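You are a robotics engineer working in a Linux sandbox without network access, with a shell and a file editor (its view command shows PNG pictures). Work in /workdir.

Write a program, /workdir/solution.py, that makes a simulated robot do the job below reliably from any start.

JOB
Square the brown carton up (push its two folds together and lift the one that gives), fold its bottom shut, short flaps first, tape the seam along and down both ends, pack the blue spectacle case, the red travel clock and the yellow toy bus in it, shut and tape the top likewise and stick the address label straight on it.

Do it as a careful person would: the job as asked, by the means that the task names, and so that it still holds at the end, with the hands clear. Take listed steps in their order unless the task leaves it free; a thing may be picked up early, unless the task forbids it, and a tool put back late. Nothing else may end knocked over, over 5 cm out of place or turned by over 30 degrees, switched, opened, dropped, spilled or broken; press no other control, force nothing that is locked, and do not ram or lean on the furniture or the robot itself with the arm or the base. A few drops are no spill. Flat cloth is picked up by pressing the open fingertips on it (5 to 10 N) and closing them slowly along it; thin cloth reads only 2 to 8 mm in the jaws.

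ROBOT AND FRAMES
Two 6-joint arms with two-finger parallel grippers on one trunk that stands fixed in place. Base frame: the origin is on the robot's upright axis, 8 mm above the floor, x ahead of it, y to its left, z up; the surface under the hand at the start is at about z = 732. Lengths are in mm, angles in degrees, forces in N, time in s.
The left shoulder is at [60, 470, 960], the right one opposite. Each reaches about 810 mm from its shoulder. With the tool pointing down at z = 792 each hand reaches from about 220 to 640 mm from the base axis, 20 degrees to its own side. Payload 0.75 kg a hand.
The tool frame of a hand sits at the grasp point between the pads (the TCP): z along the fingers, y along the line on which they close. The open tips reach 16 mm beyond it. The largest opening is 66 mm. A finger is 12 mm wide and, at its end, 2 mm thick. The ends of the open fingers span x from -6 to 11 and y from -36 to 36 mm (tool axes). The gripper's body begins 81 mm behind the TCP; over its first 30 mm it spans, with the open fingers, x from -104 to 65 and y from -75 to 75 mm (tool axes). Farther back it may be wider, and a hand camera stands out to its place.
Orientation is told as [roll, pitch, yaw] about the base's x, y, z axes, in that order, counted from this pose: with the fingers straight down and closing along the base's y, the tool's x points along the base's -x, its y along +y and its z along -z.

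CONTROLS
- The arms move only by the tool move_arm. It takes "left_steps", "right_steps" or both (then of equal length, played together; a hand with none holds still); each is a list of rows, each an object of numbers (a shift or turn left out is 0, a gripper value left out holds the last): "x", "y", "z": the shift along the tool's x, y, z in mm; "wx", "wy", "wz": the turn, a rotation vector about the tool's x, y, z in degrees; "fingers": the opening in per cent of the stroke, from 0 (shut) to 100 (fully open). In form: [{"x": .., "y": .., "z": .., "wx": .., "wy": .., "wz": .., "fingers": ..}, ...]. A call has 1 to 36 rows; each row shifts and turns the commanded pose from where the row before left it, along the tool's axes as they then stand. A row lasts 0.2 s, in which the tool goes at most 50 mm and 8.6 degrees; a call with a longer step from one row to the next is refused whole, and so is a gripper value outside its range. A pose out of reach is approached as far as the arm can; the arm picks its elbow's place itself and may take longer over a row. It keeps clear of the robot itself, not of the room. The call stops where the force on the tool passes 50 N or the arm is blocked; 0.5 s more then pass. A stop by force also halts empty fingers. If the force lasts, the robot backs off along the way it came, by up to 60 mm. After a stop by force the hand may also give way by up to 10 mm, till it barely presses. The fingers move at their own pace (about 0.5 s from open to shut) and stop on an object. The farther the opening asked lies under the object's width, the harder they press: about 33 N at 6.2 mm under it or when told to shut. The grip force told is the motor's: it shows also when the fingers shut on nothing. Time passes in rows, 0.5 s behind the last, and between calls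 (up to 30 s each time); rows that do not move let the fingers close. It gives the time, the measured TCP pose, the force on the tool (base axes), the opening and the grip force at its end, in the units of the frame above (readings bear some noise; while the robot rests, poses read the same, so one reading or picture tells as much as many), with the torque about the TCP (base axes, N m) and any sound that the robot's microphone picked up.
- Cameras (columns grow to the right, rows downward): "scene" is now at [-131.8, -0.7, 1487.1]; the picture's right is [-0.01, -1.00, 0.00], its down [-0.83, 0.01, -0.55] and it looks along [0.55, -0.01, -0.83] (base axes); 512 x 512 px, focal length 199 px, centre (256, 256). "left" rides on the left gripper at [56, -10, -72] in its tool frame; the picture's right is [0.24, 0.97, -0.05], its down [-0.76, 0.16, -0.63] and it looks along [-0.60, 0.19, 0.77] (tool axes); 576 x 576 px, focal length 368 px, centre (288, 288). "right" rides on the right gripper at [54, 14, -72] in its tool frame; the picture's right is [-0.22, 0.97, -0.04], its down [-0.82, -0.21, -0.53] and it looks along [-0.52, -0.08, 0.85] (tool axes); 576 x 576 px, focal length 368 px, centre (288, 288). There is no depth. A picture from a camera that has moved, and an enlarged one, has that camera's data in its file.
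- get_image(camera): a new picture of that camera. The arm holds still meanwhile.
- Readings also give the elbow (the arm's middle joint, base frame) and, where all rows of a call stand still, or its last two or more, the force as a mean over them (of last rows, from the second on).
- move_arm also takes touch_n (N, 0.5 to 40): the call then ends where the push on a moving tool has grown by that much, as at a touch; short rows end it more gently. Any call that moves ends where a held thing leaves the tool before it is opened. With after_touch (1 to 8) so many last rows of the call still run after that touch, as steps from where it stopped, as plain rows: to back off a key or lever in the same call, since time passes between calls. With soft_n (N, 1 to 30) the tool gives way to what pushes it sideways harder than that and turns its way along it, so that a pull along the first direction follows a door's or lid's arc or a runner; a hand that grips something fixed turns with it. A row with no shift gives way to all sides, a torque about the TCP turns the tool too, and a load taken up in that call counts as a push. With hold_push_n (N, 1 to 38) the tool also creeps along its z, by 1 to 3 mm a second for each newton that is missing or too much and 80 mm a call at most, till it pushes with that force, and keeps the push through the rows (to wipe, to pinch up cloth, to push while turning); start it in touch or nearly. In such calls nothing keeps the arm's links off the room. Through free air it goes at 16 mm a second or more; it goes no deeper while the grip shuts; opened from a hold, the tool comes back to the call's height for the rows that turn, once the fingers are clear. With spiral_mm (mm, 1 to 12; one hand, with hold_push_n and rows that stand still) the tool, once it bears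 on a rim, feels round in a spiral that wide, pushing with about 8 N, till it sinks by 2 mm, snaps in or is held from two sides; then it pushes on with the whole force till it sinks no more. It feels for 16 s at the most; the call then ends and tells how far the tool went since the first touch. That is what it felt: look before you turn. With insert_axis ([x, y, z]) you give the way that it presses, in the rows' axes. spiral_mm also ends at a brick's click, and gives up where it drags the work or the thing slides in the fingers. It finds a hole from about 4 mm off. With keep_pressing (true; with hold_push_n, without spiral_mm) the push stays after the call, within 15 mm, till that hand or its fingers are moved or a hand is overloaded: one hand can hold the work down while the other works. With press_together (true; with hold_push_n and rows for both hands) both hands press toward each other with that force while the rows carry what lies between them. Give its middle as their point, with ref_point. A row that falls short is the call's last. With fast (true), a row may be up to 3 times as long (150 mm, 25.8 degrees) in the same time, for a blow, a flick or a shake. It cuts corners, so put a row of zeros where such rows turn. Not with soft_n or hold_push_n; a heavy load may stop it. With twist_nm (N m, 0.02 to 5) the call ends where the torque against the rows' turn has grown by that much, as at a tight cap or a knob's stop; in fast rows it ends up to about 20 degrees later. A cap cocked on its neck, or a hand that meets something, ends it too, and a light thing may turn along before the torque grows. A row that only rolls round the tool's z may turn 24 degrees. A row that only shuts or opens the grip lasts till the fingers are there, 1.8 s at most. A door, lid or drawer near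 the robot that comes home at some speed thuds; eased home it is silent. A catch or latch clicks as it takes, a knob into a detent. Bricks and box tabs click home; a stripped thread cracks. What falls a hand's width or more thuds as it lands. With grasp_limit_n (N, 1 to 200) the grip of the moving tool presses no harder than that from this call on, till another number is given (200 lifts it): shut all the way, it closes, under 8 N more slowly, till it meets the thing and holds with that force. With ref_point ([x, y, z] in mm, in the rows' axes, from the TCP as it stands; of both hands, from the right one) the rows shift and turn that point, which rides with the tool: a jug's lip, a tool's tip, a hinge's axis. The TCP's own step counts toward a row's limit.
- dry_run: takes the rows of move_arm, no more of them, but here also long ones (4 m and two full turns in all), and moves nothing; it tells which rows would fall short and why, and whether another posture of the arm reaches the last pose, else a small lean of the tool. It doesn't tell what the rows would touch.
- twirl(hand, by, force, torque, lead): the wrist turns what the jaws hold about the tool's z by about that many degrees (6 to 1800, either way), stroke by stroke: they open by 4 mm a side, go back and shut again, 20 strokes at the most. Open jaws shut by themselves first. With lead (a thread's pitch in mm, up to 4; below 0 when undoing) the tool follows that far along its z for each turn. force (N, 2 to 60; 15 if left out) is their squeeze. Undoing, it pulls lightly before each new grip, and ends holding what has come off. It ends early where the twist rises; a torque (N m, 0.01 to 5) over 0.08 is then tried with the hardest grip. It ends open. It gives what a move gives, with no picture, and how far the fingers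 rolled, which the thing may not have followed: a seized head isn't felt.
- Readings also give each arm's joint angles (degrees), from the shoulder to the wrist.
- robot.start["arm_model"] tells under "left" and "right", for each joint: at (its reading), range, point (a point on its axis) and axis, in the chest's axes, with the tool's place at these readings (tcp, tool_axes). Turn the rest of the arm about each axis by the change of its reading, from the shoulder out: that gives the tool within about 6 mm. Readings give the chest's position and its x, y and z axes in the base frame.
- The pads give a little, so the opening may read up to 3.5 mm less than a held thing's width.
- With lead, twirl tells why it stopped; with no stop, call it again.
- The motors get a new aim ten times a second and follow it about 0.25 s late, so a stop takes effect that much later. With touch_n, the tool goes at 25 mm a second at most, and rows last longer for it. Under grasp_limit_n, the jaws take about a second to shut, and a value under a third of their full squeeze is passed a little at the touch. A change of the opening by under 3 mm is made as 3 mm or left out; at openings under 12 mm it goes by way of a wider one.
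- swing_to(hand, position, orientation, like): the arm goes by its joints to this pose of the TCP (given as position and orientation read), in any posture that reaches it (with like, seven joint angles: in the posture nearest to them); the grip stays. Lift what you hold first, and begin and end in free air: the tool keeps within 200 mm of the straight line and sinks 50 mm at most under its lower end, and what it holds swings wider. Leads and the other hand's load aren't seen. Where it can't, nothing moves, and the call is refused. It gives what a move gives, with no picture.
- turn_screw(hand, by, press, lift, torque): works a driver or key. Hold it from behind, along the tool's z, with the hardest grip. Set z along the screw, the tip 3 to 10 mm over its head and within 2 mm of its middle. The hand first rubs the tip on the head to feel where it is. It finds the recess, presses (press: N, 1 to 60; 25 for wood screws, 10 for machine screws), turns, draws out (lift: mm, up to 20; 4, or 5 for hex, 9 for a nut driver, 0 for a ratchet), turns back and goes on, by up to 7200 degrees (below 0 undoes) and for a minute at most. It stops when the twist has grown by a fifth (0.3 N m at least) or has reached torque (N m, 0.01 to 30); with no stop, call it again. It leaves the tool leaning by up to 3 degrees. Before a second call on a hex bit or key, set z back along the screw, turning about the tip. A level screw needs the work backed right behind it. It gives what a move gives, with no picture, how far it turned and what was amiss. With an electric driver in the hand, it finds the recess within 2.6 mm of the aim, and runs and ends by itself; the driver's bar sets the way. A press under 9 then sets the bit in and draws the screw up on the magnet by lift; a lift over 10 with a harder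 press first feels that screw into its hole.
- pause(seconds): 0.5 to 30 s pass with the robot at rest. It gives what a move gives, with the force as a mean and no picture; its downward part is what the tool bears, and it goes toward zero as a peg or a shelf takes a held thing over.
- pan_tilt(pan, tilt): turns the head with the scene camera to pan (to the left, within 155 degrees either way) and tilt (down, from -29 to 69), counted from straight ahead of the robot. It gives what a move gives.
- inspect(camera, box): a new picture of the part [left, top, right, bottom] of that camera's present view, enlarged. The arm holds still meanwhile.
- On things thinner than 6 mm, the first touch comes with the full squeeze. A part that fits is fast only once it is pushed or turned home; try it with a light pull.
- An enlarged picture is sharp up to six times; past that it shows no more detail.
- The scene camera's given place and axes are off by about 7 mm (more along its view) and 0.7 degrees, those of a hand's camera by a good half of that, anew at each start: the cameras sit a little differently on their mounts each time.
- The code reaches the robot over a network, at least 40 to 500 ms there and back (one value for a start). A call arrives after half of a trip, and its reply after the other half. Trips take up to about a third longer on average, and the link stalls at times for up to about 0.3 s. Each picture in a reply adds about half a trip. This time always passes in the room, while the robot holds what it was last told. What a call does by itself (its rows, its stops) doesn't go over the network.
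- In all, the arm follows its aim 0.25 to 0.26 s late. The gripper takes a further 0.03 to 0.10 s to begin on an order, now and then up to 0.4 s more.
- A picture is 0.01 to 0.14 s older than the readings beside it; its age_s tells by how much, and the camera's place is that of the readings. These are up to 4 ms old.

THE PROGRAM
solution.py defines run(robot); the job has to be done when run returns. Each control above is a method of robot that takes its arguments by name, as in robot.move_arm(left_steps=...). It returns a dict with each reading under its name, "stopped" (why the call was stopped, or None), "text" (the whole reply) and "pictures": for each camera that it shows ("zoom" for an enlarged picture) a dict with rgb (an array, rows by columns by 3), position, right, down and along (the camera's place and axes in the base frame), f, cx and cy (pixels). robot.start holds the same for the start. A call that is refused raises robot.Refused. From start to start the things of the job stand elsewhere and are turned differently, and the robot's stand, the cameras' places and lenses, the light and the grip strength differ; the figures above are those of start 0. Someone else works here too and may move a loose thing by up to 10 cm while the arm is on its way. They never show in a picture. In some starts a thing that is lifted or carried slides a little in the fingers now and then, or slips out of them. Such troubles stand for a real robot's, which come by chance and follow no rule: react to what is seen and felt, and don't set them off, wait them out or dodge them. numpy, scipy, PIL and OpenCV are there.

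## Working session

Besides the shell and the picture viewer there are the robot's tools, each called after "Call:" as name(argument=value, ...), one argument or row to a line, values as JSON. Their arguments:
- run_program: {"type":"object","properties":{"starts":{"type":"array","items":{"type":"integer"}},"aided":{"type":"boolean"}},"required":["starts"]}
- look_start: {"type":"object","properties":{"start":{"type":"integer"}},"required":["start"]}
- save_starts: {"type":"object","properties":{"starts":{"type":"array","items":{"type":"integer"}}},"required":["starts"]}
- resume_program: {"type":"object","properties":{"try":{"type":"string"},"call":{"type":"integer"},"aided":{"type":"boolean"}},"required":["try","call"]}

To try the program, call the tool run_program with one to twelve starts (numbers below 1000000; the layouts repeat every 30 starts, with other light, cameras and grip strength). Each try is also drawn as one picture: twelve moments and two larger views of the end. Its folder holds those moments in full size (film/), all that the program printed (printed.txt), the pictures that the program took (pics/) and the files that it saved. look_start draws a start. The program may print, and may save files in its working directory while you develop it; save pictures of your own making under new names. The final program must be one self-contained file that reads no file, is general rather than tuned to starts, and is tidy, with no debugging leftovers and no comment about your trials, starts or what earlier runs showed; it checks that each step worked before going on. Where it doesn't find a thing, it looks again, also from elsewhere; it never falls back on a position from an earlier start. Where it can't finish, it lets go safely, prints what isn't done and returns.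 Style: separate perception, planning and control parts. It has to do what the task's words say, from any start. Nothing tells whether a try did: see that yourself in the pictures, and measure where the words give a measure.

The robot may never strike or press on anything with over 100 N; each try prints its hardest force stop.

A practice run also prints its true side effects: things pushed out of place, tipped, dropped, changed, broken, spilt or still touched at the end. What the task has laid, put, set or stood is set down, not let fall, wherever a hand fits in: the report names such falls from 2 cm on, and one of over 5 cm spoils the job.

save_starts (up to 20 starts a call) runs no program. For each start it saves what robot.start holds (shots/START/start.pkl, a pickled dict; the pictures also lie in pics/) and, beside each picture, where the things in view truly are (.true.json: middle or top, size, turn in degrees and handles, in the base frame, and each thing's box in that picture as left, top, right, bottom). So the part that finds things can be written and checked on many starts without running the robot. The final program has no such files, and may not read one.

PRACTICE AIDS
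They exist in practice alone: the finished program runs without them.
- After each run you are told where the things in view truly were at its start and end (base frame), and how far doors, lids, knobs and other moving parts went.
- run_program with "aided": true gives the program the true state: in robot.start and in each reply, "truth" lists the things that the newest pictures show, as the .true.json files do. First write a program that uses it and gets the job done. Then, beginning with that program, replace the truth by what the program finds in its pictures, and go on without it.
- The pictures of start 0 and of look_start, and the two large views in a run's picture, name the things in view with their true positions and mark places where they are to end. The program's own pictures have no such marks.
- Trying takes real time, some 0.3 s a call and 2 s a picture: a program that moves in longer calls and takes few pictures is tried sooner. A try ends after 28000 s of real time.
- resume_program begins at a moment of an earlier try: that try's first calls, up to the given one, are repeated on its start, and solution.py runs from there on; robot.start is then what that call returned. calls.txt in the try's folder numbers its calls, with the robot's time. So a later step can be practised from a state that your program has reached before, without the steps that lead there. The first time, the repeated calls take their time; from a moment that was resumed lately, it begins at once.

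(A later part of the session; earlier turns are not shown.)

```bash
cd /workdir; sed -n 1,175p src/j_plan_flaps.py
```

```text
# ======================================================================================
# Planning: folding, taping and carrying
# ======================================================================================

SHORT_FLAPS = {'left': LEFT, 'right': RIGHT}
LONG_FLAPS = {'left': BACK, 'right': FRONT}
PINCH_DEPTH = 27.0
HOLD = 19.0                         # the force with which a hand holds the carton down
HALF_SHUT = 58.0                    # where a short flap rests that has been pushed in but not pinched
SPREAD, FOLDED = -38.0, 47.0        # where the long flaps rest for packing, and once they have been folded down


def inward(frame, side):
    """The heading from a hand's end of the carton to its middle."""
    return frame.yaw + 90 - 90 * SIDES[side]


class Flap:
    """One free flap of the standing carton, to be bent inward (sense 1) or outward (-1) by a fingertip."""

    def __init__(self, carton, k, sense, along=0.0):
        self.hinge = carton._replace(corner=90).hinge(k).shifted(along * carton.base.R[:, 0])
        self.rest, self.sense = carton.flaps[k], sense
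        self.length, self.radius = (LENGTH, 46.0) if k in (FRONT, BACK) else (WIDTH, 37.0)

    def spot(self, angle, off=0.0):
        """Where the fingertip touches the flap at some angle, or stands off it."""
        return self.hinge.at(rot_x(-angle) @ (0, -BOARD / 2 - self.sense * (BOARD + off), self.radius))

    def push(self, angle):
        """The force that holds it there. The crease is elastic at first and then yields."""
        moment = np.clip(0.049 * self.sense * (angle - self.rest), 0, max(0.31 + 0.018 * self.sense * angle, 0))
        return self.hinge.R @ rot_x(-angle) @ EY * self.sense * moment * self.length / self.radius

    def stroke(self, angles):
        """Spots and pushes that come down beside the flap and bend it through some angles.

        A flap that leans against the stroke is first carried upright by its edge."""
        leaning = max(-self.sense * self.rest, 0)
        out, low = 25 + FLAP * sin(leaning), FLAP * cos(leaning) - 26
        way = [((out, 70 if self.sense > 0 and leaning < 10 else 100), NO_PUSH), ((out, low), NO_PUSH),
               ((out - 12, low + 2), NO_PUSH), ((14, self.radius), self.push(0))]
        return ([(self.hinge.at((0, -self.sense * beside, height)), push) for (beside, height), push in way]
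                + [(self.spot(angle), self.push(angle)) for angle in angles])


def over_short_flap(carton, side):
    """Tool axes with the jaws closing along the seam."""
    return [tool_axes(inward(carton.base, side), lean, SIDES[side] * roll)
            for lean, roll in around((14, 20, 8, 26), (-90, 90))]


def over_long_flap(carton, side, leans, cants):
    """Tool axes that lean in from a hand's end of the carton, and a little from its side."""
    return [carton.base.R @ rot_x(-SIDES[side] * cant) @ tool_axes(90 - 90 * SIDES[side], lean)
            for lean, cant in around(leans, cants)]


def plan_short_flaps(carton, boxes, pinching=SIDES):
    """Each hand folds its short flap in with one finger. One that is to pinch it ends astride of flap and wall."""
    def ways(side):
        flap, pinches = Flap(carton, SHORT_FLAPS[side], 1), side in pinching
        depth, widths = PINCH_DEPTH if pinches else 4, pinches * np.array([0] * 5 + [45] + [WIDEST] * 6)
        for axes in over_short_flap(carton, side):
            closing = axes[:, 1] * np.sign(axes[:, 1] @ flap.hinge.R[:, 1])
            spots = flap.stroke((25, 50, 70, 90)) + [
                (flap.hinge.at((0, inside, height)), -down * UP) for inside, height, down in
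                ((37, -depth, 6), (34, -depth, 6), (42, 0, 0), (42, 80, 0))]
            yield [Goal(tip_pose(spot - closing * width / 2 - 6 * axes[:, 0], axes), width, push)
                   for (spot, push), width in zip(spots, widths)]

    return choose_ways(ways, boxes)


def plan_one_short_flap(carton, boxes, side):
    """One hand folds its short flap in, while the other backs the far wall."""
    plan, other = plan_short_flaps(carton, boxes, ()), OTHER[side]
    if plan:
        start, hinge = plan.option[other][0], Flap(carton, SHORT_FLAPS[other], 1).hinge
        beside, against = (Goal(tip_pose(hinge.at((0, -out, -12)), start.pose.R), 0) for out in (25, BOARD + 2))
        backing = [against._replace(push=goal.push * (-1, -1, 0)) for goal in plan.option[side][2:-2]]
        plan.option[other] = [start, beside, *backing, beside, start]
    return plan


def long_strokes(carton, side, along=0.0):
    """Ways in which a hand can fold its long flap down, pushing it so far along the seam from its middle."""
    flap = Flap(carton, LONG_FLAPS[side], 1, along)
    spots = flap.stroke((15, 30, 45, 60, 75, 92)) + [(flap.spot(55, 6), NO_PUSH), (flap.spot(65, 70), NO_PUSH)]
    for axes in over_long_flap(carton, side, (35, 40, 28), (12, 22)):
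        yield [Goal(tip_pose(spot, axes), 0, push) for spot, push in spots]


def in_turn(plan, carton, holder):
    """A plan in which one hand goes first, and then holds the carton down against the other's push."""
    if not plan:
        return plan
    first, second = plan.option[holder], plan.option[OTHER[holder]]
    hold = first[-3]._replace(push=carton.base.R @ (0, -2 * SIDES[holder], -HOLD))
    return plan._replace(option={holder: first[:-2] + [hold] * (len(second) - 3) + first[-2:],
                                 OTHER[holder]: second[:1] * (len(first) - 3) + second})


def plan_long_flaps(carton, boxes):
    """The hands push the long flaps down from opposite sides, so that the carton stays where it is."""
    plan = choose_ways(functools.partial(long_strokes, carton), boxes, 0)
    ahead = carton.flaps[BACK] - carton.flaps[FRONT]
    return in_turn(plan, carton, 'left' if ahead > 0 else 'right') if abs(ahead) > 20 else plan


def plan_first_long_flap(carton, boxes, holder):
    """One hand keeps its short flap down, which would jam the long ones, while the other folds its long flap.

    The holder's fingers lie so flat that they bear on the end wall, which holds the carton in place."""
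    def ways(side):
        if side == holder:
            for lean in (56, 50, 62, 44):
                above, down = pressing(carton.rim.at((-84 * sign, 34 * sign, (lean - 70) / 2)),
                                       tool_axes(inward(carton.base, side), lean), 26, -8 * UP, 95)
                yield [above, down, down._replace(push=NO_PUSH), above]
        else:
            for along in (60, 40, 20, 0):
                yield from long_strokes(carton, side, -sign * along)

    sign = SIDES[holder]
    return in_turn(choose_ways(ways, boxes, 26), carton, holder)


def plan_spreading(carton, boxes):
    """The hands bend the long flaps outward, to make room for a hand between them."""
    def ways(side):
        flap = Flap(carton, LONG_FLAPS[side], -1)
        back = [(flap.spot(SPREAD + 8), NO_PUSH), (flap.hinge.at((0, 0, 100)), NO_PUSH)]
        for axes in over_long_flap(carton, side, (28, 32, 22), (8, 14)):
            yield [Goal(tip_pose(spot, axes), 0, push) for spot, push in flap.stroke((-25, -50, -72)) + back]

    return choose_ways(ways, boxes, 0)


def pressing(spot, axes, width, push, height=60):
    return [Goal(tip_pose(spot + height * UP, axes), width), Goal(tip_pose(spot, axes), width, push)]


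def plan_seam_hold(carton, boxes):
    """The left hand presses both long flaps down, with a finger on either side of the seam."""
    spot, push = carton.rim.at((-45, 0, BOARD)), carton.base.R @ (1, 0, -15)
    return Room('left', boxes).choose(pressing(spot, tool_axes(carton.base.yaw, lean), WIDEST, push, 85)
                                      for lean in (34, 40, 28))


def plan_side_hold(carton, boxes):
    """The left hand steadies the carton from beside the seam, clear of the gun."""
    spot, push = carton.rim.at((-20, 50, BOARD)), carton.base.R @ (-2, -1.5, -18)
    return Room('left', boxes, 0).choose(pressing(spot, tool_axes(carton.base.yaw - turn, lean, -90), 0, push, 30)
                                         for turn, lean in around((60, 75), (42, 50)))


GUN_WEIGHT, CARTON_WEIGHT, ITEM_WEIGHT = 4.7, 1.0, 0.8
GUN_LEANS = (38, 35)    # of the fingers on the handle, for the wrist to follow the whole seam
DROOPED = 58            # the lean at which the handle meets the hand, if the grip is too weak for the gun's weight


def gun_grasp(lean=GUN_LEANS[0]):
    """The tool in the gun's frame."""
    return Pose(GUN_GRIP, tool_axes(0, lean, 180))


def gun_load(grasp):
    boxes = Thing(GUN, upright(0, 0, 0, 0), np.ones(3), 0).boxes()
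    return Load.held_by(grasp, boxes, GUN_WEIGHT, ROLLER)


class Track(namedtuple('Track', 'x z normal pitch off', defaults=[0.0])):
    """A point of the tape's way in the carton's rim frame, the tilt of the surface there and that of the gun.
```

```bash
cd /workdir; sed -n 215,357p src/j_plan_flaps.py; sed -n 1,62p src/i_plan_steps.py
```

```text
               [Track(-35, BOARD, 0, -14), Track(-85, BOARD, 0, -30)],
               [Track(-END - 20, BOARD, 0, -44), Track(-END, -14, -90, -52), Track(-END, -33, -90, -52)],
               [Track(-END, -33, -90, -52), Track(-END, -58, -90, -52)]]
CUTS = [Track(-END, -58, -90, pitch) for pitch in (-34, -26)]      # tilted back, the gun sets its blade on the tape
BACK_OVER = [Track(-END, -54, -90, -36, 16), Track(-END, 15, -90, -34, 20), Track(-END - 15, BOARD, 0, -26, 35),
             Track(0, BOARD, 0, 0, 30), Track(END + 45, BOARD, 0, 6, 20)]


def taping_slack(carton, boxes, seat):
    ends = [stretch[-1] for stretch in UP_AND_OVER + ON_AND_DOWN]
    tracks = [ONTO_RIGHT_END[0], UP_AND_OVER[0][0], *ends, CUTS[-1], *BACK_OVER[:3]]
    return Room('right', boxes, 26, gun_load(seat)).slack([track.goal(carton, seat) for track in tracks])


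def plan_gun_halt(scene, seat):
    """A pose in the open between the carton and the gun's place, with the hand upright and the roller low."""
    room = Room('right', scene.boxes(but=[GUN]) + [scene.carton.box, scene.top()], 26, gun_load(seat))
    axes = rot_z(-90) @ rot_y(GUN_LEANS[0])
    return room.choose((scene.carton.base @ Pose(vec(END + x, y, 60) - axes @ ROLLER, axes) @ seat
                        for x, y in around((110, 150, 190), (-110, -70, -30))), 25)


def plan_end_view(carton, boxes):
    """A pose from which the right hand's camera sees the end wall that the head's camera cannot."""
    return Room('right', boxes).choose(tip_pose(carton.rim.at((END + off, 0, 25)), tool_axes(carton.base.yaw + 180, lean))
                                       for off, lean in around((70, 45), (25, 35)))


def site_slacks(scene, carton, boxes):
    """What has to hold for the carton to be set down at a new place, and taken up again.

    At need, one corner may jut out a little."""
    if carton.base is not scene.carton.base:
        points = carton.outline()
        yield scene.edge_distance(points[points[:, 2] < carton.base.p[2] + 10]).min() / 50 + 0.7
        yield Blocks(boxes).gaps(points).min() / 18 - 0.2
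        yield scene.overhang.distance(points).min() / 40
    yield (1 if carton.lying else 2) * plan_squeeze(pivots(carton, carton._replace(lying=False))[:1], boxes).slack


def taping_slacks(scene, carton, boxes):
    """What has to hold for the carton to be taped where it stands, and taken away after that."""
    yield from site_slacks(scene, carton, boxes)
    yield taping_slack(carton, boxes, gun_grasp())
    if scene.gun_droops or carton.base is not scene.carton.base:
        yield 2 * taping_slack(carton, boxes, gun_grasp(DROOPED))
    yield plan_seam_hold(carton, boxes).slack
    yield plan_side_hold(carton, boxes).slack


def closing_slacks(scene, carton, boxes):
    """The same for it to be folded shut first."""
    yield from taping_slacks(scene, carton, boxes)
    yield plan_short_flaps(carton, boxes).slack
    yield plan_long_flaps(carton, boxes).slack


def plan_towing(carton, site, boxes):
    """The hand, and its poses, that nears a long flap, pinches it and slides the carton to a site by it."""
    def way(side, k, turn, roll):
        flap = carton.base.inverse() @ carton.hinge(k) @ Pose(np.zeros(3), rot_x(-carton.flaps[k]))
        axes = tool_axes(0, 0, roll) @ rot_y(turn)
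        beyond, pinch = (flap @ tip_pose((0, -BOARD / 2, height), axes) for height in (FLAP + 25, 34))
        return side, [carton.base @ beyond, *[base @ pinch for base in bases], site.base @ beyond]

    bases = [carton.base.toward(site.base, share) for share in np.linspace(0, 1, 5)]
    gaps = np.array([Blocks(boxes).gaps(carton._replace(base=base).outline()) for base in bases])
    if carton.lying or site.lying or (gaps < np.minimum(gaps[0] - 3, 8)).any():
        return Choice(None, 0.0)
    ways = (way(side, k, turn, roll) for turn in either_way(30, 15) for side in SIDES for k in (FRONT, BACK)
            for roll in (0, 180) if carton.flaps[k] < 60)
    return best_of(ways, lambda option: Room(option[0], boxes, 40).slack(option[1]))


SQUEEZE = 8.0
SHUT_TIP = np.vstack([finger_hull(0, side, 0) for side in (-1, 1)])


class Squeeze(namedtuple('Squeeze', 'frame axes')):
    """The carton pinched at its end walls between a corner of each hand's shut fingers, about which it can swing.

    The frame is level and midway between the hands, and `axes` are those of each tool in it."""

    def goal(self, side, force=0.0, off=0.0):
        sign, axes = SIDES[side], self.axes[side]
        corner = max(SHUT_TIP @ axes.T, key=lambda point: sign * point[0])
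        push = force * (sign * self.frame.R[:, 0] + 0.07 * UP)
        return Goal(self.frame @ Pose(-sign * (END + off) * EX - corner, axes), 0, push)

    def raised(self, height):
        return self._replace(frame=self.frame.shifted(height * UP))


@functools.lru_cache(maxsize=None)
def squeezing_axes(side):
    """The ways to turn a hand so that only the outer corner of one fingertip meets the swinging carton."""
    def is_clear(axes):
        points = Squeeze(upright(0, 0, 0, 0), {side: axes}).goal(side).pose.at(hand_points(0))
        radii = np.hypot(points[:, 1], points[:, 2])
        return abs(axes[0, 1]) > 0.55 and ((-SIDES[side] * points[:, 0] > END + 0.1 * radii - 1) | (radii > 150)).all()

    options = around((-20, 20, -40, 0, 40, -30, 30), (55, 48, 63, 71), (0, 180, 45, -45, 135, -135, 90, -90))
    return list(filter(is_clear, (tool_axes(90 - 90 * SIDES[side] + turn, lean, roll) for turn, lean, roll in options)))


def pivots(carton, site):
    """The frame at which the carton is pinched so that it hangs as it is to rest on a site, and that frame there."""
    first, last = (upright(*shape.middle, wrap(shape.base.yaw + 45, 180) - 45) for shape in (carton, site))
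    before, after = (shape.tube.R[:, 2] @ frame.R[:, 1] for shape, frame in ((carton, first), (site, last)))
    if site.lying:
        return first @ upright(0, 40 * after, -10, 0), last @ upright(0, 10 * after, 40, 0)
    return first @ upright(0, 32 * before, 32 * (not carton.lying), 0), last @ upright(0, 0, 32, 0)


def plan_squeeze(frames, boxes):
    """The holds at some frames, for hands that come down to the first and rise from the last."""
    def way(side, axes):
        holds = [Squeeze(frame, {side: axes}) for frame in frames]
        coming, going = ([hold.raised(height).goal(side, off=18) for height in (50, 0)] for hold in (holds[0], holds[-1]))
        return coming + [hold.goal(side) for hold in holds] + going[::-1] * (len(holds) > 1)

    chosen, slack = {}, 1.0
    for side in SIDES:
        room = Room(side, boxes, 0)
        choice = best_of(squeezing_axes(side), lambda axes: room.slack(way(side, axes)))
        if not choice:
            return choice
        chosen[side], slack = choice.option, min(slack, choice.slack)
    return Choice([Squeeze(frame, chosen) for frame in frames], slack)


def plan_carrying(carton, site, boxes):
    """The holds through which the hands take the carton to a site. There it may rest on a face next to its present one."""
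    ends, blocks = pivots(carton, site), Blocks(boxes)
    swing = 8 if carton.lying == site.lying else 40
    hanging = np.vstack([ends[1].local(site.outline()) @ rot_x(angle) for angle in (-swing, 0, swing)])
    for clearance in (18, 70, 110):
        level = site.base.p[2] + clearance - hanging[:, 2].min()
        up, over = (frame.shifted((level - frame.p[2]) * UP) for frame in ends)
        between = [up.toward(over, share) for share in np.linspace(0, 1, int(up.gap(over)[0] / 50) + 2)]
        if min(blocks.gaps(frame.at(hanging)).min() for frame in between) > 12:
            return plan_squeeze([ends[0], *between, ends[1]], boxes)
    return Choice(None, 0.0)
# ======================================================================================
# Planning: where the hands go in each step
# ======================================================================================

PARKED = {'left': tip_pose((250, 440, 1030), tool_axes(0, 10)),
          'right': tip_pose((270, -530, 1110), tool_axes(-15, 30))}
# Fingertips (x, y, z, facing, lean, roll) of the left and the right hand as they are shown to the camera.
SHOWN = [((400, 120, 880, 120, 20, 120), (360, -180, 880, 90, 20, 130)),
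         ((330, 90, 880, 180, 20, 170), (320, -370, 880, 90, 20, 140)),
         ((300, -80, 880, -90, 40, -130), (300, -480, 880, 60, 40, 130)),
         ((250, 50, 1000, -150, 60, -170), (320, -200, 1000, 120, 20, 150)),
         ((390, 140, 880, -120, 40, -150), (250, -80, 1000, 90, 60, 140)),
         ((240, 190, 1000, -90, 20, -130), (350, -90, 880, 90, 40, 130)),
         ((300, 250, 880, -90, 40, -140), (260, -130, 1000, -120, 20, -120)),
         ((300, -60, 880, -90, 40, -130), (310, -510, 880, -120, 0, -70))]


def choose_place(scene, options, slacks):
    """The first good place for the carton, and the items that have to be put aside for it.

    slacks(place, boxes) yields what has to hold. The first option is where the carton is, for which less will do."""
    def best(places, but):
        slack = least(functools.partial(slacks, boxes=scene.boxes(but)))
        return best_of(places, lambda place: slack(place) / (0.35 if place is options[0] else 0.8))

    free = best(options, ITEMS)
    if not free:
        return free
    as_it_is = best(options, ())
    if as_it_is.slack < min(free.slack, 0.8):
        in_the_way = [thing for thing in scene.lying(ITEMS)
                      if best([free.option], set(ITEMS) - {thing.kind}).slack < min(free.slack, 1)]
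        later = scene.imagined(as_it_is.option)
        if not as_it_is or all(plan_aside(scene, thing) or not plan_item_grasp(later, thing) for thing in in_the_way):
            return free._replace(option=(free.option, [thing.kind for thing in in_the_way]))
    return as_it_is._replace(option=(as_it_is.option, []))


def from_above(pose):
    return [pose.shifted(65 * UP), pose.shifted(30 * UP), pose]


def plan_touch(scene, side, near):
    """A pose with the shut fingers on a free spot of the table."""
    places = scene.places(near, 200, 25)
    places = places[scene.edge_distance(places) > 50]
    room = Room(side, scene.boxes() + [scene.carton.box], 0)
    return room.choose(([tip_pose(place, tool_axes(-45 * SIDES[side], 5))]
                        for place in sorted(places, key=lambda place: norm(place[:2] - near))), 35)


def plan_peek(scene, side, spot):
    """A pose from which a hand's camera sees a spot on the table that is hidden from the head's."""
    room = Room(side, scene.boxes() + [scene.carton.box, scene.top(-60)])
    axes = (tool_axes(-SIDES[side] * facing, lean) for facing, lean in around((105, 135, 75, 45), (-10, 5, -25)))
    return room.choose(([Pose(spot - each @ IN_SIGHT, each)] for each in axes), 30)


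class FoldGrip(namedtuple('FoldGrip', 'side lean roll rise', defaults=[0.0])):
    """The upper edges of the fingertips, set into one of the lying carton's two folds or a little higher."""

    def edge(self, tool):
```

```bash
cd /workdir/dev; cat > ../tmp/t.py <<'E'
import sys; sys.path.insert(0,'/workdir/dev')
from cp import *
lib.log=print
j=load_job('112_start25',244); sc=j.scene
fit=pickle.load(open('/workdir/runs/112_start25/p245.fit','rb'))[1]
c=Carton(Pose(*fit[0]),*fit[1:]); sc.carton=c
print(f0(c.base.p),c.base.yaw,c.flaps,c.corner)
print([round(float(s),2) for s in closing_slacks(sc,c,sc.boxes())])
n=0
for b in sites(sc.table):
    s=c._replace(base=b); sl=least(lambda s:closing_slacks(sc,s,sc.boxes()))(s)
    if sl>0.3:
        print(f0(b.p),round(b.yaw),round(sl,2),plan_towing(c,s,sc.boxes()).slack,plan_carrying(c,s,sc.boxes()).slack,plan_lift_by_flap(c,s.base,sc.boxes()).slack); n+=1
        if n>12: break
E
OMP_NUM_THREADS=1 python3 ../tmp/t.py; sed -n '/^def sites/,/^def resting/p' ../src/i_plan_steps.py | head -60;  OMP_NUM_THREADS=1 python3 mont.py 3 520 ../runs/112_start25/p212_*.png ../runs/112_start25/p229_*.png ../runs/112_start25/p245_*.png
```

```text
[418, -144, 736] -35.49999999999999 [-1.  29.4 -4.  41.6] 86.1
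[2.0, 1.9, 1.39, 1.34, 1.0, 1.0]
[395, -90, 736] -44 0.51 3.3895979753938783 1.0 0.0
[380, -90, 736] -44 0.72 3.4565697680371428 1.0 0.0
[395, -110, 736] -44 0.87 3.491330760325461 1.0 0.0
[380, -110, 736] -44 1.0 3.526825438396257 1.0 0.4928144140751076
[410, -110, 736] -44 0.56 3.423041393474076 1.0 0.0
[365, -90, 736] -44 1.0 3.5155572937993482 1.0 0.0
[365, -110, 736] -44 1.0 3.526825438396257 1.0 1.028544222967555
[395, -90, 736] -39 0.46 3.3909189954871715 1.0 0.0
[380, -90, 736] -39 0.75 3.4592091209712983 1.0 0.0
[395, -110, 736] -39 0.91 3.4908613045736985 1.0 0.7008324953829703
[380, -110, 736] -39 1.0 3.526825438396257 1.0 1.0488271656566386
[395, -130, 736] -44 1.0 3.526825438396257 1.0 1.1141553653584726
[380, -130, 736] -44 1.0 3.526825438396257 1.0 1.401755808656666
def sites(table):
    """Places for the standing carton within reach of both hands, the best first."""
    near = around(either_way(75, 15), either_way(80, 20), either_way(15, 5))
    far = around(either_way(80, 20), (0, -110, 110, -140, 150, 190, 230), (0, -15, -30, -45))
    return [upright(395 + x, y - 90, table, yaw - 44) for x, y, yaw in near + far]


def plan_lift_by_flap(carton, site, boxes):
    """Poses in which the right hand nears the carton's upper or back flap, pinches it, lifts it and stands it on a site."""
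    def way(turn, tilt, roll):
        def pinch(shape, tilt=0):
            hinge = shape.hinge(BACK)
            return tip_pose(hinge.at((0, -2 - tilt / 4, 26)), hinge.R @ rot_x(tilt) @ tool_axes(0, 0, roll) @ rot_y(turn))

        grasp, down = pinch(carton, tilt), pinch(carton._replace(base=site, lying=False))
        return [grasp.shifted(carton.tube.R @ (0, 0, 60)), grasp, pinch(carton, min(tilt, 10)).shifted(lift * UP),
                down.shifted(36 * UP), down]

    tilts, lift = ((25, 35), 130) if carton.lying else ((0,), 36)
    return Room('right', boxes, 50).choose(way(*values) for values in around(either_way(45, 15), tilts, (0, 180)))


def plan_bending_place(scene, carton, right, boxes):
    """The carton moved to where there is room to bend it past square and to pick it up."""
    rooms = {side: Room(side, boxes, FOLD_WIDTHS[side]) for side in SIDES}
    site = upright(385, -125, scene.table, -42)

    def slacks(moved):
        shapes = [moved._replace(corner=corner) for corner in (HALF_OPEN, PAST_SQUARE, OVERBENT)]
        yield rooms['left'].slack([BACKSTOP.pose(moved)])
        yield scene.edge_distance(moved.middle) / 50 - 1.2
        yield rooms['left'].blocks.gaps(np.vstack([shape.outline() for shape in shapes])).min() / 12
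        yield rooms['right'].slack([right.pose(shape) for shape in shapes])
        yield plan_lift_by_flap(shapes[1], site, boxes).slack

    return best_of((carton._replace(base=carton.base @ upright(x, y, 0, turn)) for x, y, turn in
                    around((0, 30, 60, 90), either_way(25, 25), either_way(12, 12))), least(slacks))


def plan_flat_place(scene):
    """Where the flat carton can be opened, as near as may be to where it lies."""
    carton, start = scene.carton, dragged_at(scene.carton)
    points = start.local(carton.outline())

    def slacks(moved, boxes):
        blocks = Blocks(boxes)
        yield Kinematics('left').margin(Kinematics('left').inverse(FOLD_GRIPS['left'][-1].pose(moved))) / 12
        yield scene.edge_distance(moved.base.at([(0, 0, 0), (LENGTH + WIDTH, 0, 0)])).min() / 40 - 1.5
        needed = np.minimum(blocks.gaps(start.at(points)) - 3, 7)
        yield all((blocks.gaps(start.toward(dragged_at(moved), share).at(points)) >= needed - brushing).all()
                  for share, brushing in ((1, 0), (0.5, 10), (0.75, 10), (0.25, 10)))
        opening = plan_opening(moved, boxes)
        yield opening.slack - 0.1
        yield plan_bending_place(scene, moved, opening.option['right'], boxes).slack

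    options = [carton._replace(base=upright(x, y, scene.table, yaw))
               for x, y, yaw in grid(range(300, 460, 20), range(-180, 130, 20), range(-110, -45, 5))]
    options.sort(key=lambda moved: np.dot(start.gap(dragged_at(moved)), (1, 3)))
    return choose_place(scene, [carton] + options, slacks)
```

View /workdir/tmp/m.png

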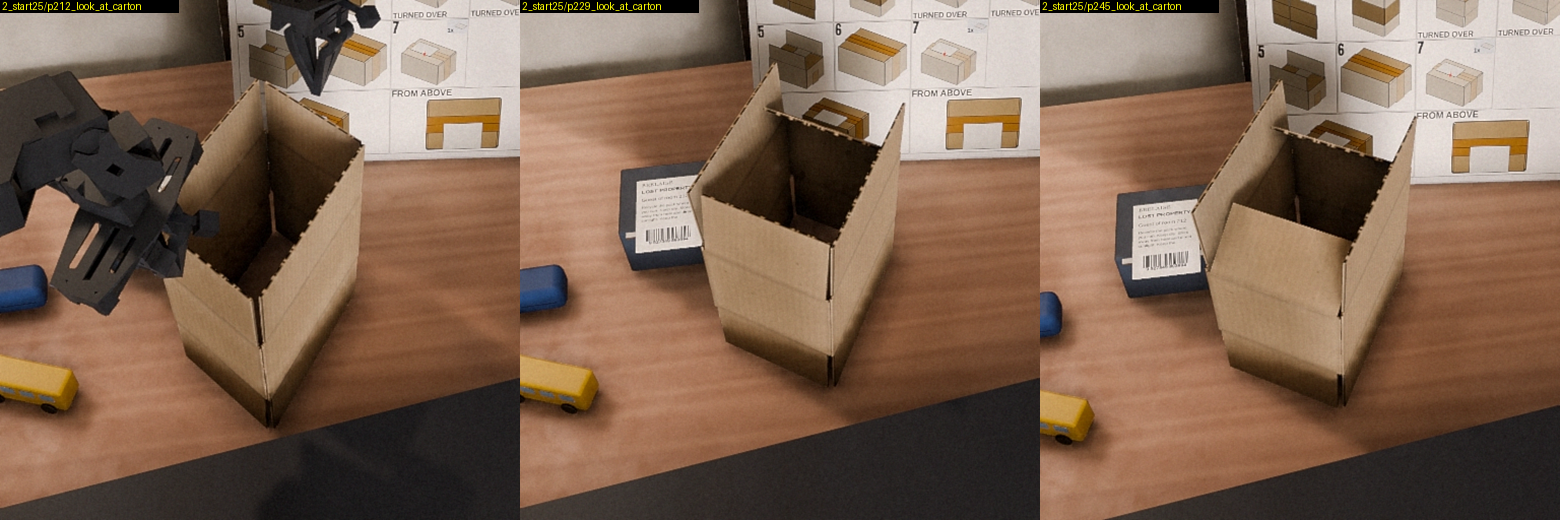

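```bash
cd /workdir; cat > tmp/e.py <<'E'
import sys; sys.path.insert(0,'/workdir/dev')
from sub import *
sub('q_','''        carton = self.scene.carton if planner(self.scene.carton, self.scene.boxes()) else self.settle(needs)
''','''        def all_needs(scene, carton, boxes):
            yield from needs(scene, carton, boxes)
            yield planner(carton, boxes).slack

        carton = self.scene.carton if planner(self.scene.carton, self.scene.boxes()) else self.settle(all_needs)
''')
E
python3 tmp/e.py; bash dev/l.sh 112_start10 stand_up | grep -v '^  File' | head -64; echo ...;  bash dev/l.sh 112_start10 stand_up | grep  'view\|carton q\|PRINT\|!!' | tail -n +12
```

```text
## 112_start10
== stand_up done #285 t=559
#288 t=580 view bbf=-2 bw=108 lw=72 rw=72 [320,-128,867] -47 90
  carton q=0.29 len=3134 [318,-129,867] yaw -46.7 corner 72.1 [0,0,-2,-1]
#289 push_through L [296,3,959] sf[0,0,-1] F[0,0,0] w0 R [475,-187,952] sf[1,0,6] F[5,2,0] w0
#290 push_through L [306,-6,960] sf[-1,0,-1] F[-2,3,0] w0 R [469,-180,964] sf[-1,1,-4] F[3,3,2] w0
#291 push_through L [305,-6,950] sf[0,-1,0] F[-1,0,1] w0 R [469,-180,954] sf[0,0,-3] F[1,2,2] w0
#292 push_through L [314,-25,951] sf[8,0,-2] F[-8,11,3] w0 R [459,-172,952] sf[-8,10,-3] F[7,-3,1] w0
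#293 push_through L [314,-26,950] sf[8,1,-1] F[-6,7,1] w0 R [458,-172,952] sf[-7,10,-3] F[3,-3,-1] w0
#294 push_through L [315,-26,950] sf[8,1,-1] F[-6,8,2] w0 R [458,-171,952] sf[-7,10,-3] F[6,-3,1] w0
#295 push_through L [315,-26,950] sf[8,1,-1] F[-6,5,1] w0 R [458,-171,952] sf[-6,9,-3] F[6,-5,-1] w0
#296 push_through L [313,-23,943] sf[4,4,-7] F[-1,-1,5] w45 R [454,-165,938] sf[2,-2,-2] F[2,-2,8] w45
#297 push_through L [313,-21,936] sf[3,4,-12] F[-1,1,9] w66 R [458,-169,931] sf[0,0,-7] F[4,-4,16] w66
#298 push_through L [313,-21,935] sf[3,4,-12] F[-2,1,10] w66 R [458,-168,930] sf[0,0,-7] F[4,-2,15] w66
#299 push_through L [313,-20,933] sf[3,3,-10] F[-2,2,11] w66 R [458,-168,930] sf[0,0,-7] F[4,-3,15] w66
#300 push_through L [313,-20,933] sf[3,3,-10] F[-2,1,10] w66 R [458,-168,930] sf[0,0,-7] F[4,-2,12] w66
#301 push_through L [316,-22,927] sf[2,2,-16] F[-2,2,18] w66 R [458,-167,927] sf[-3,1,-16] F[0,-2,21] w66
#302 push_through L [326,-21,918] sf[-8,1,-39] F[-9,20,41] w64 R [465,-159,922] sf[-10,-6,-43] F[2,-4,44] w66
#303 push_through L [326,-20,917] sf[-10,2,-39] F[-6,13,33] w65 R [464,-159,921] sf[-7,-9,-42] F[0,-1,35] w66
#304 bend_flaps L [335,-23,918] sf[-18,5,-40] F[5,-1,23] w21 R [465,-156,920] sf[-7,-11,-42] F[2,2,35] w21
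#305 !! move_arm stopped in row 1 (left hand): the force on the tool passed its limit at 59 N (the readings are from after the stop); the commanded pose is now the mea []
#305 bend_flaps L [319,-14,915] sf[0,0,0] F[0,1,0] w58 R [474,-177,916] sf[0,0,0] F[0,-1,5] w66
#306 bend_flaps L [322,-25,998] sf[-1,1,-12] F[-1,0,-1] w66 R [452,-158,996] sf[0,-4,-10] F[0,0,-1] w66
#311 t=613 view rbf=42 [342,-156,867] -43 90
  carton q=0.32 len=3618 [339,-157,867] yaw -43.2 corner 85.8 [-2,43,-4,36]
#314 t=628 view bbf=-4 btf=2 bw=94 lbf=38 lw=86 rbf=42 rw=86 [342,-156,867] -43 90
  carton q=0.30 len=3047 [339,-157,867] yaw -43.2 corner 85.8 [-2,43,-4,36]
#315 push_through L [300,-16,958] sf[1,1,0] F[1,0,1] w0 R [490,-192,960] sf[0,-1,-3] F[5,2,0] w0
#316 push_through L [310,-24,960] sf[0,1,0] F[-2,2,-1] w0 R [482,-183,961] sf[0,-1,-2] F[4,3,1] w0
#317 push_through L [308,-24,948] sf[1,1,3] F[1,-1,0] w0 R [482,-183,954] sf[1,-2,-3] F[2,2,0] w0
#318 push_through L [326,-41,950] sf[2,1,-1] F[-2,3,0] w0 R [465,-167,951] sf[-1,-1,-2] F[3,2,0] w0
#319 push_through L [324,-35,939] sf[-2,1,-3] F[1,-4,3] w45 R [468,-172,937] sf[2,-2,-1] F[0,1,2] w45
#320 push_through L [320,-33,933] sf[0,1,-9] F[-1,1,8] w66 R [470,-174,927] sf[1,-1,-4] F[2,-1,10] w66
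#321 push_through L [322,-36,926] sf[1,0,-15] F[-4,7,16] w66 R [470,-173,924] sf[-1,1,-13] F[0,-2,17] w66
#322 push_through L [329,-35,919] sf[-6,0,-40] F[-11,23,36] w64 R [474,-168,919] sf[-5,-4,-40] F[-1,-7,42] w66
#323 push_through L [329,-34,918] sf[-8,0,-40] F[-6,12,25] w65 R [474,-166,918] sf[-3,-8,-40] F[-6,-4,30] w66
#324 bend_flaps L [332,-34,919] sf[-11,1,-40] F[-3,8,22] w23 R [473,-160,919] sf[-2,-14,-41] F[-2,0,31] w20
#325 bend_flaps L [312,-30,915] sf[9,-3,-36] F[-17,30,26] w62 R [483,-183,914] sf[-12,9,-35] F[-5,-10,28] w66
#326 bend_flaps L [326,-38,986] sf[1,0,-1] F[-2,4,-1] w66 R [465,-170,988] sf[1,1,-3] F[-3,-1,-1] w66
#329 t=657 view rbf=44 [346,-167,867] -40 90
  carton q=0.32 len=3675 [342,-166,867] yaw -40.4 corner 85.8 [-3,45,-3,43]
#332 t=673 view bbf=-3 bw=94 lbf=43 lw=86 rbf=44 rw=86 [346,-167,867] -40 90
  carton q=0.30 len=3017 [342,-166,867] yaw -40.4 corner 85.8 [-3,45,-3,43]
#333 push_through L [296,-26,957] sf[1,1,0] F[0,1,2] w0 R [493,-193,961] sf[2,-1,-4] F[4,3,1] w0
#334 push_through L [306,-33,959] sf[0,0,0] F[-2,4,0] w0 R [485,-187,962] sf[1,0,-3] F[4,2,0] w0
#335 push_through L [306,-33,948] sf[0,0,3] F[2,-1,1] w0 R [486,-186,952] sf[1,-1,-2] F[4,2,0] w0
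#336 push_through L [325,-48,949] sf[0,-1,0] F[-3,4,0] w0 R [469,-170,952] sf[-1,0,-2] F[4,3,1] w0
#337 push_through L [321,-44,939] sf[-3,0,-3] F[2,-4,2] w45 R [472,-174,937] sf[1,-2,-1] F[0,0,2] w45
#338 push_through L [320,-43,926] sf[-3,0,-3] F[2,-4,4] w66 R [473,-176,924] sf[2,-1,0] F[0,1,4] w66
#339 push_through L [322,-44,921] sf[-2,-1,-10] F[-3,5,15] w66 R [473,-175,918] sf[-1,0,-7] F[1,-2,14] w66
#340 push_through L [326,-44,916] sf[-6,-1,-37] F[-9,19,34] w64 R [476,-172,915] sf[-3,-2,-36] F[-3,-9,39] w66
#341 push_through L [326,-43,915] sf[-9,0,-37] F[-5,11,22] w65 R [476,-171,914] sf[-1,-5,-36] F[-9,-7,30] w66
#342 bend_flaps L [326,-43,916] sf[-8,0,-38] F[-3,11,21] w24 R [478,-167,916] sf[-3,-9,-37] F[-4,-2,27] w24
#343 !! move_arm  ["left hand out of reach,approached as far as the arm can: row 1 (row 1: the arm can't take that pose from this posture; short by 0 mm and 3 degrees)"]
#343 bend_flaps L [323,-40,916] sf[-6,-3,-37] F[-1,2,-1] w66 R [491,-183,911] sf[-17,6,-33] F[3,-4,26] w66
#344 bend_flaps L [322,-43,984] sf[2,-6,2] F[-2,3,-2] w66 R [467,-172,986] sf[1,0,-1] F[-4,-2,-1] w66
#345 travel L [240,444,1006] sf[10,-4,24] F[2,-1,1] w66
#348 t=707 view rbf=48 [346,-167,867] -40 90
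  carton q=0.32 len=3654 [342,-167,867] yaw -40.2 corner 86.3 [-2,48,-5,47]
#352 t=723 view bbf=-4 bw=93 lbf=46 lw=87 rbf=48 rw=87 [346,-167,867] -40 90
  carton q=0.30 len=2954 [342,-167,867] yaw -40.2 corner 86.3 [-2,48,-5,47]
#353 push_through L [295,-26,957] sf[1,0,1] F[-1,0,1] w0 R [493,-192,960] sf[2,-2,-2] F[4,2,1] w0
#354 push_through L [304,-33,960] sf[1,-1,0] F[-1,4,-1] w0 R [485,-187,961] sf[0,0,-2] F[5,2,1] w0
#355 push_through L [304,-34,951] sf[1,1,0] F[1,-2,0] w0 R [485,-186,949] sf[2,-1,2] F[2,1,0] w0
...
#343 !! move_arm  ["left hand out of reach,approached as far as the arm can: row 1 (row 1: the arm can't take that pose from this posture; short by 0 mm and 3 degrees)"]
#348 t=707 view rbf=48 [346,-167,867] -40 90
  carton q=0.32 len=3654 [342,-167,867] yaw -40.2 corner 86.3 [-2,48,-5,47]
#352 t=723 view bbf=-4 bw=93 lbf=46 lw=87 rbf=48 rw=87 [346,-167,867] -40 90
  carton q=0.30 len=2954 [342,-167,867] yaw -40.2 corner 86.3 [-2,48,-5,47]
#363 !! move_arm  ["left hand out of reach,approached as far as the arm can: row 1 (row 1: the arm can't take that pose from this posture; short by 0 mm and 3 degrees)"]
#368 t=756 view rbf=48 [347,-167,867] -40 90
  carton q=0.32 len=3657 [344,-167,867] yaw -40.4 corner 87 [-2,49,-4,41]
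#371 t=771 view bbf=-4 bw=93 lbf=46 lw=87 rbf=48 rw=87 [347,-167,867] -40 90
  carton q=0.29 len=2982 [344,-167,867] yaw -40.4 corner 87 [-2,49,-4,41]
#382 !! move_arm  ["left hand out of reach,approached as far as the arm can: row 1 (row 1: the arm can't take that pose from this posture; short by 0 mm and 3 degrees)"]
#387 t=805 view rbf=50 [347,-167,867] -41 90
  carton q=0.32 len=3662 [344,-167,867] yaw -40.4 corner 87 [-2,51,-5,43]
#390 t=820 view bbf=-4 bw=93 lbf=48 lw=87 rbf=50 rw=87 [347,-167,867] -41 90
  carton q=0.29 len=2983 [344,-167,867] yaw -40.4 corner 87 [-2,51,-5,43]
#401 !! move_arm  ["left hand out of reach,approached as far as the arm can: row 1 (row 1: the arm can't take that pose from this posture; short by 0 mm and 4 degrees)"]
#406 t=853 view  [347,-168,867] -40 90
  carton q=0.32 len=3622 [343,-167,867] yaw -40.1 corner 86.5 [-2,50,-5,49]
PRINT FAILED shut_bottom #406 Trouble('the short flaps do not stay down')
```

```bash
cd /workdir/dev; OMP_NUM_THREADS=1 python3 mont.py 2 760 ../runs/112_start10/p285_*.png ../runs/112_start10/p406_*.png; cd ..; cat src/p_job.py | sed -n 60,132p; sed -n 1,60p src/f_carton.py
```

```text
            raise Mishap('the hands were stopped at the folds')

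    def take_folds(self, grips, carton):
        """Feel for the table beside both folds, and slide the carton up against the left fingertips."""
        poses = {side: grip.pose(carton, 6, -6) for side, grip in grips.items()}
        self.rig.move(step=6, rest=1, **{side: [pose, Goal(pose, None, -4 * UP)] for side, pose in poses.items()})
        edges = {side: grip.edge(self.arms[side].pose) for side, grip in grips.items()}
        rises = {side: max(edges[side][2] - grip.edge(poses[side])[2], -3) for side, grip in grips.items()}
        if max(rises.values()) > 5:
            raise Mishap('a finger came down on the carton')
        left = grips['left']._replace(rise=rises['left'])
        right = grips['right']._replace(rise=rises['right'] - self.undercut if carton.corner < 7 else 0)
        slid = carton._replace(base=carton.base @ upright(carton.base.local(edges['left'])[0], 0, 0, 0))
        height = right.pose(slid).p[2]
        for _ in range(3):
            self.rig.move(step=3, right=[right.pose(carton, 6), right.pose(slid, -2)])
            error = self.arms['right'].pose.p[2] - height
            log('height', round(error, 1))
            if abs(error) < 1:
                break
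            right = right._replace(rise=right.rise - error)
        grips = {'left': left, 'right': right}
        self.press_folds(grips, slid, [FLAT], 8, step=4)
        return grips, slid

    def open_folds(self, grips, carton):
        """Push the folds together and lift the right one, harder and harder till it gives."""
        opened = carton._replace(corner=max(carton.corner, 42))
        for force in (13, 17, 21):
            self.press_folds(grips, carton, [13], force, step=6)
            self.press_folds(grips, carton, [opened.corner], 9)
            span = norm(np.subtract(*(grip.edge(self.arms[side].pose) for side, grip in grips.items())))
            excess = span - norm(LENGTH * EX + WIDTH * opened.across)
            log('span', force, round(excess, 1))
            if abs(excess) < 14:
                return
            if excess < 0:
                break
        else:
            self.press_folds(grips, carton, [FLAT], 5)
        self.undercut = np.clip(self.undercut - 1.3 * np.sign(excess), 0, 5)
        ways = {side: self.arms[side].pose.shifted(-SIDES[side] * 6 * carton.base.R[:, 0]) for side in SIDES}
        self.rig.move(step=10, **{side: [pose.shifted(3 * UP), pose.shifted(60 * UP)] for side, pose in ways.items()})
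        raise Mishap('the folds do not give' if excess > 0 else 'a fold has slipped off the fingertips')

    def overbend(self, grips, carton):
        """Carry the right fold on, far past square, since the creases spring back."""
        right = {'right': grips['right']}
        backed = {'left': BACKSTOP, **right}
        self.press_folds({'left': BACKSTOP._replace(lean=grips['left'].lean), **right}, carton, [HALF_OPEN], 7)
        carton = plan_bending_place(self.scene, carton, grips['right'], self.scene.boxes()).option or carton
        self.scene.carton = carton._replace(corner=80.0)
        self.press_folds(backed, carton, (HALF_OPEN, 75, PAST_SQUARE), 7, down=2)
        self.press_folds(backed, carton, [PAST_SQUARE], 5, down=14)
        self.rig.move(left=[BACKSTOP.pose(carton, *away) for away in ((5, 20), (20, 100), (110, 140))])
        self.press_folds(right, carton, (105, 120, OVERBENT), 4, down=12)
        self.rig.move(step=10, right=[grips['right'].pose(carton._replace(corner=corner), 0, up)
                                      for corner, up in ((125, 0), (110, 0), (95, 3), (85, 10), (85, 70))])

    @persistent
    def square_up(self):
        planned = self.make_room()
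        grips = plan_opening(planned, self.scene.boxes()).needed
        self.travel_both({side: Goal(grip.pose(planned, 12, 35), FOLD_WIDTHS[side]) for side, grip in grips.items()})
        carton = self.find_carton(planned, shear=0)
        self.check_unmoved(carton.base, planned.base)
        grips, carton = self.take_folds(grips, carton)
        self.open_folds(grips, carton)
        self.overbend(grips, carton)
        if self.find_lying_carton().corner < 70:
            raise Mishap('the carton does not stay square')


# ======================================================================================
# Perception: the carton
# ======================================================================================

LENGTH, WIDTH, DEPTH, FLAP, BOARD = 210.0, 140.0, 101.0, 70.0, 3.5
FRONT, RIGHT, BACK, LEFT = range(4)
HALF_WALLS = [vec(LENGTH / 2, 0, DEPTH / 2), vec(WIDTH / 2, 0, DEPTH / 2 - BOARD)] * 2
END, SIDE = LENGTH / 2 + BOARD, WIDTH / 2 + BOARD
TAPE_WIDTH = 48.0
FLAT = 2.0      # the angle at the folds of a flat carton


class Carton(namedtuple('Carton', 'base lying corner flaps under')):
    """The carton's place and shape.

    `base` is on the table with x along the long walls, from left to right: under the left fold while
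    the carton lies, else under its middle. `corner` is the angle between the front and the left wall.
    `flaps` tells how far inward each flap at the free end is bent, `under` the same for the other end."""

    @classmethod
    def flat(cls, base):
        return cls(base, True, FLAT, np.zeros(4), 0.0)

    @classmethod
    def standing(cls, base, under, flaps=0.0):
        return cls(base, False, 90.0, np.zeros(4) + flaps, under)

    @property
    def across(self):
        return vec(cos(self.corner), sin(self.corner), 0)

    @property
    def tube(self):
        """The frame in the middle of the walls: y toward the back wall, z toward the free end."""
        if self.lying:
            fold = self.base @ Pose(BOARD * UP, rot_x(90))
            return Pose(fold.at(LENGTH / 2 * EX + WIDTH / 2 * self.across), fold.R)
        return self.base.shifted((DEPTH / 2 + (BOARD if self.under else FLAP)) * UP)

    @property
    def rim(self):
        """The frame between the hinges of the long flaps at the free end."""
        return self.tube @ upright(0, 0, DEPTH / 2, 0)

    def wall(self, k):
        """The frame in the middle of a wall's inner face: y inward, z toward the free end."""
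        is_long = k in (FRONT, BACK)
        wall = upright(*(-WIDTH / 2 * self.across), 0) if is_long else upright(LENGTH / 2, 0, 0, self.corner)
        return self.tube @ upright(0, 0, 0, 180 * (k in (BACK, LEFT))) @ wall

    def hinge(self, k):
        return self.wall(k) @ upright(0, 0, HALF_WALLS[k][2], 0)

    def panels(self):
        """For each wall: itself, its free flap and its other flap."""
        panels = []
        for k, (angle, half) in enumerate(zip(self.flaps, HALF_WALLS)):
            wall, side = self.wall(k), half[0] - 3
            panels += [Box(wall, -half - BOARD * EY, half),
                       Box(wall @ Pose(half * UP, rot_x(-angle)), vec(-side, -BOARD, 0), vec(side, 0, FLAP)),
```

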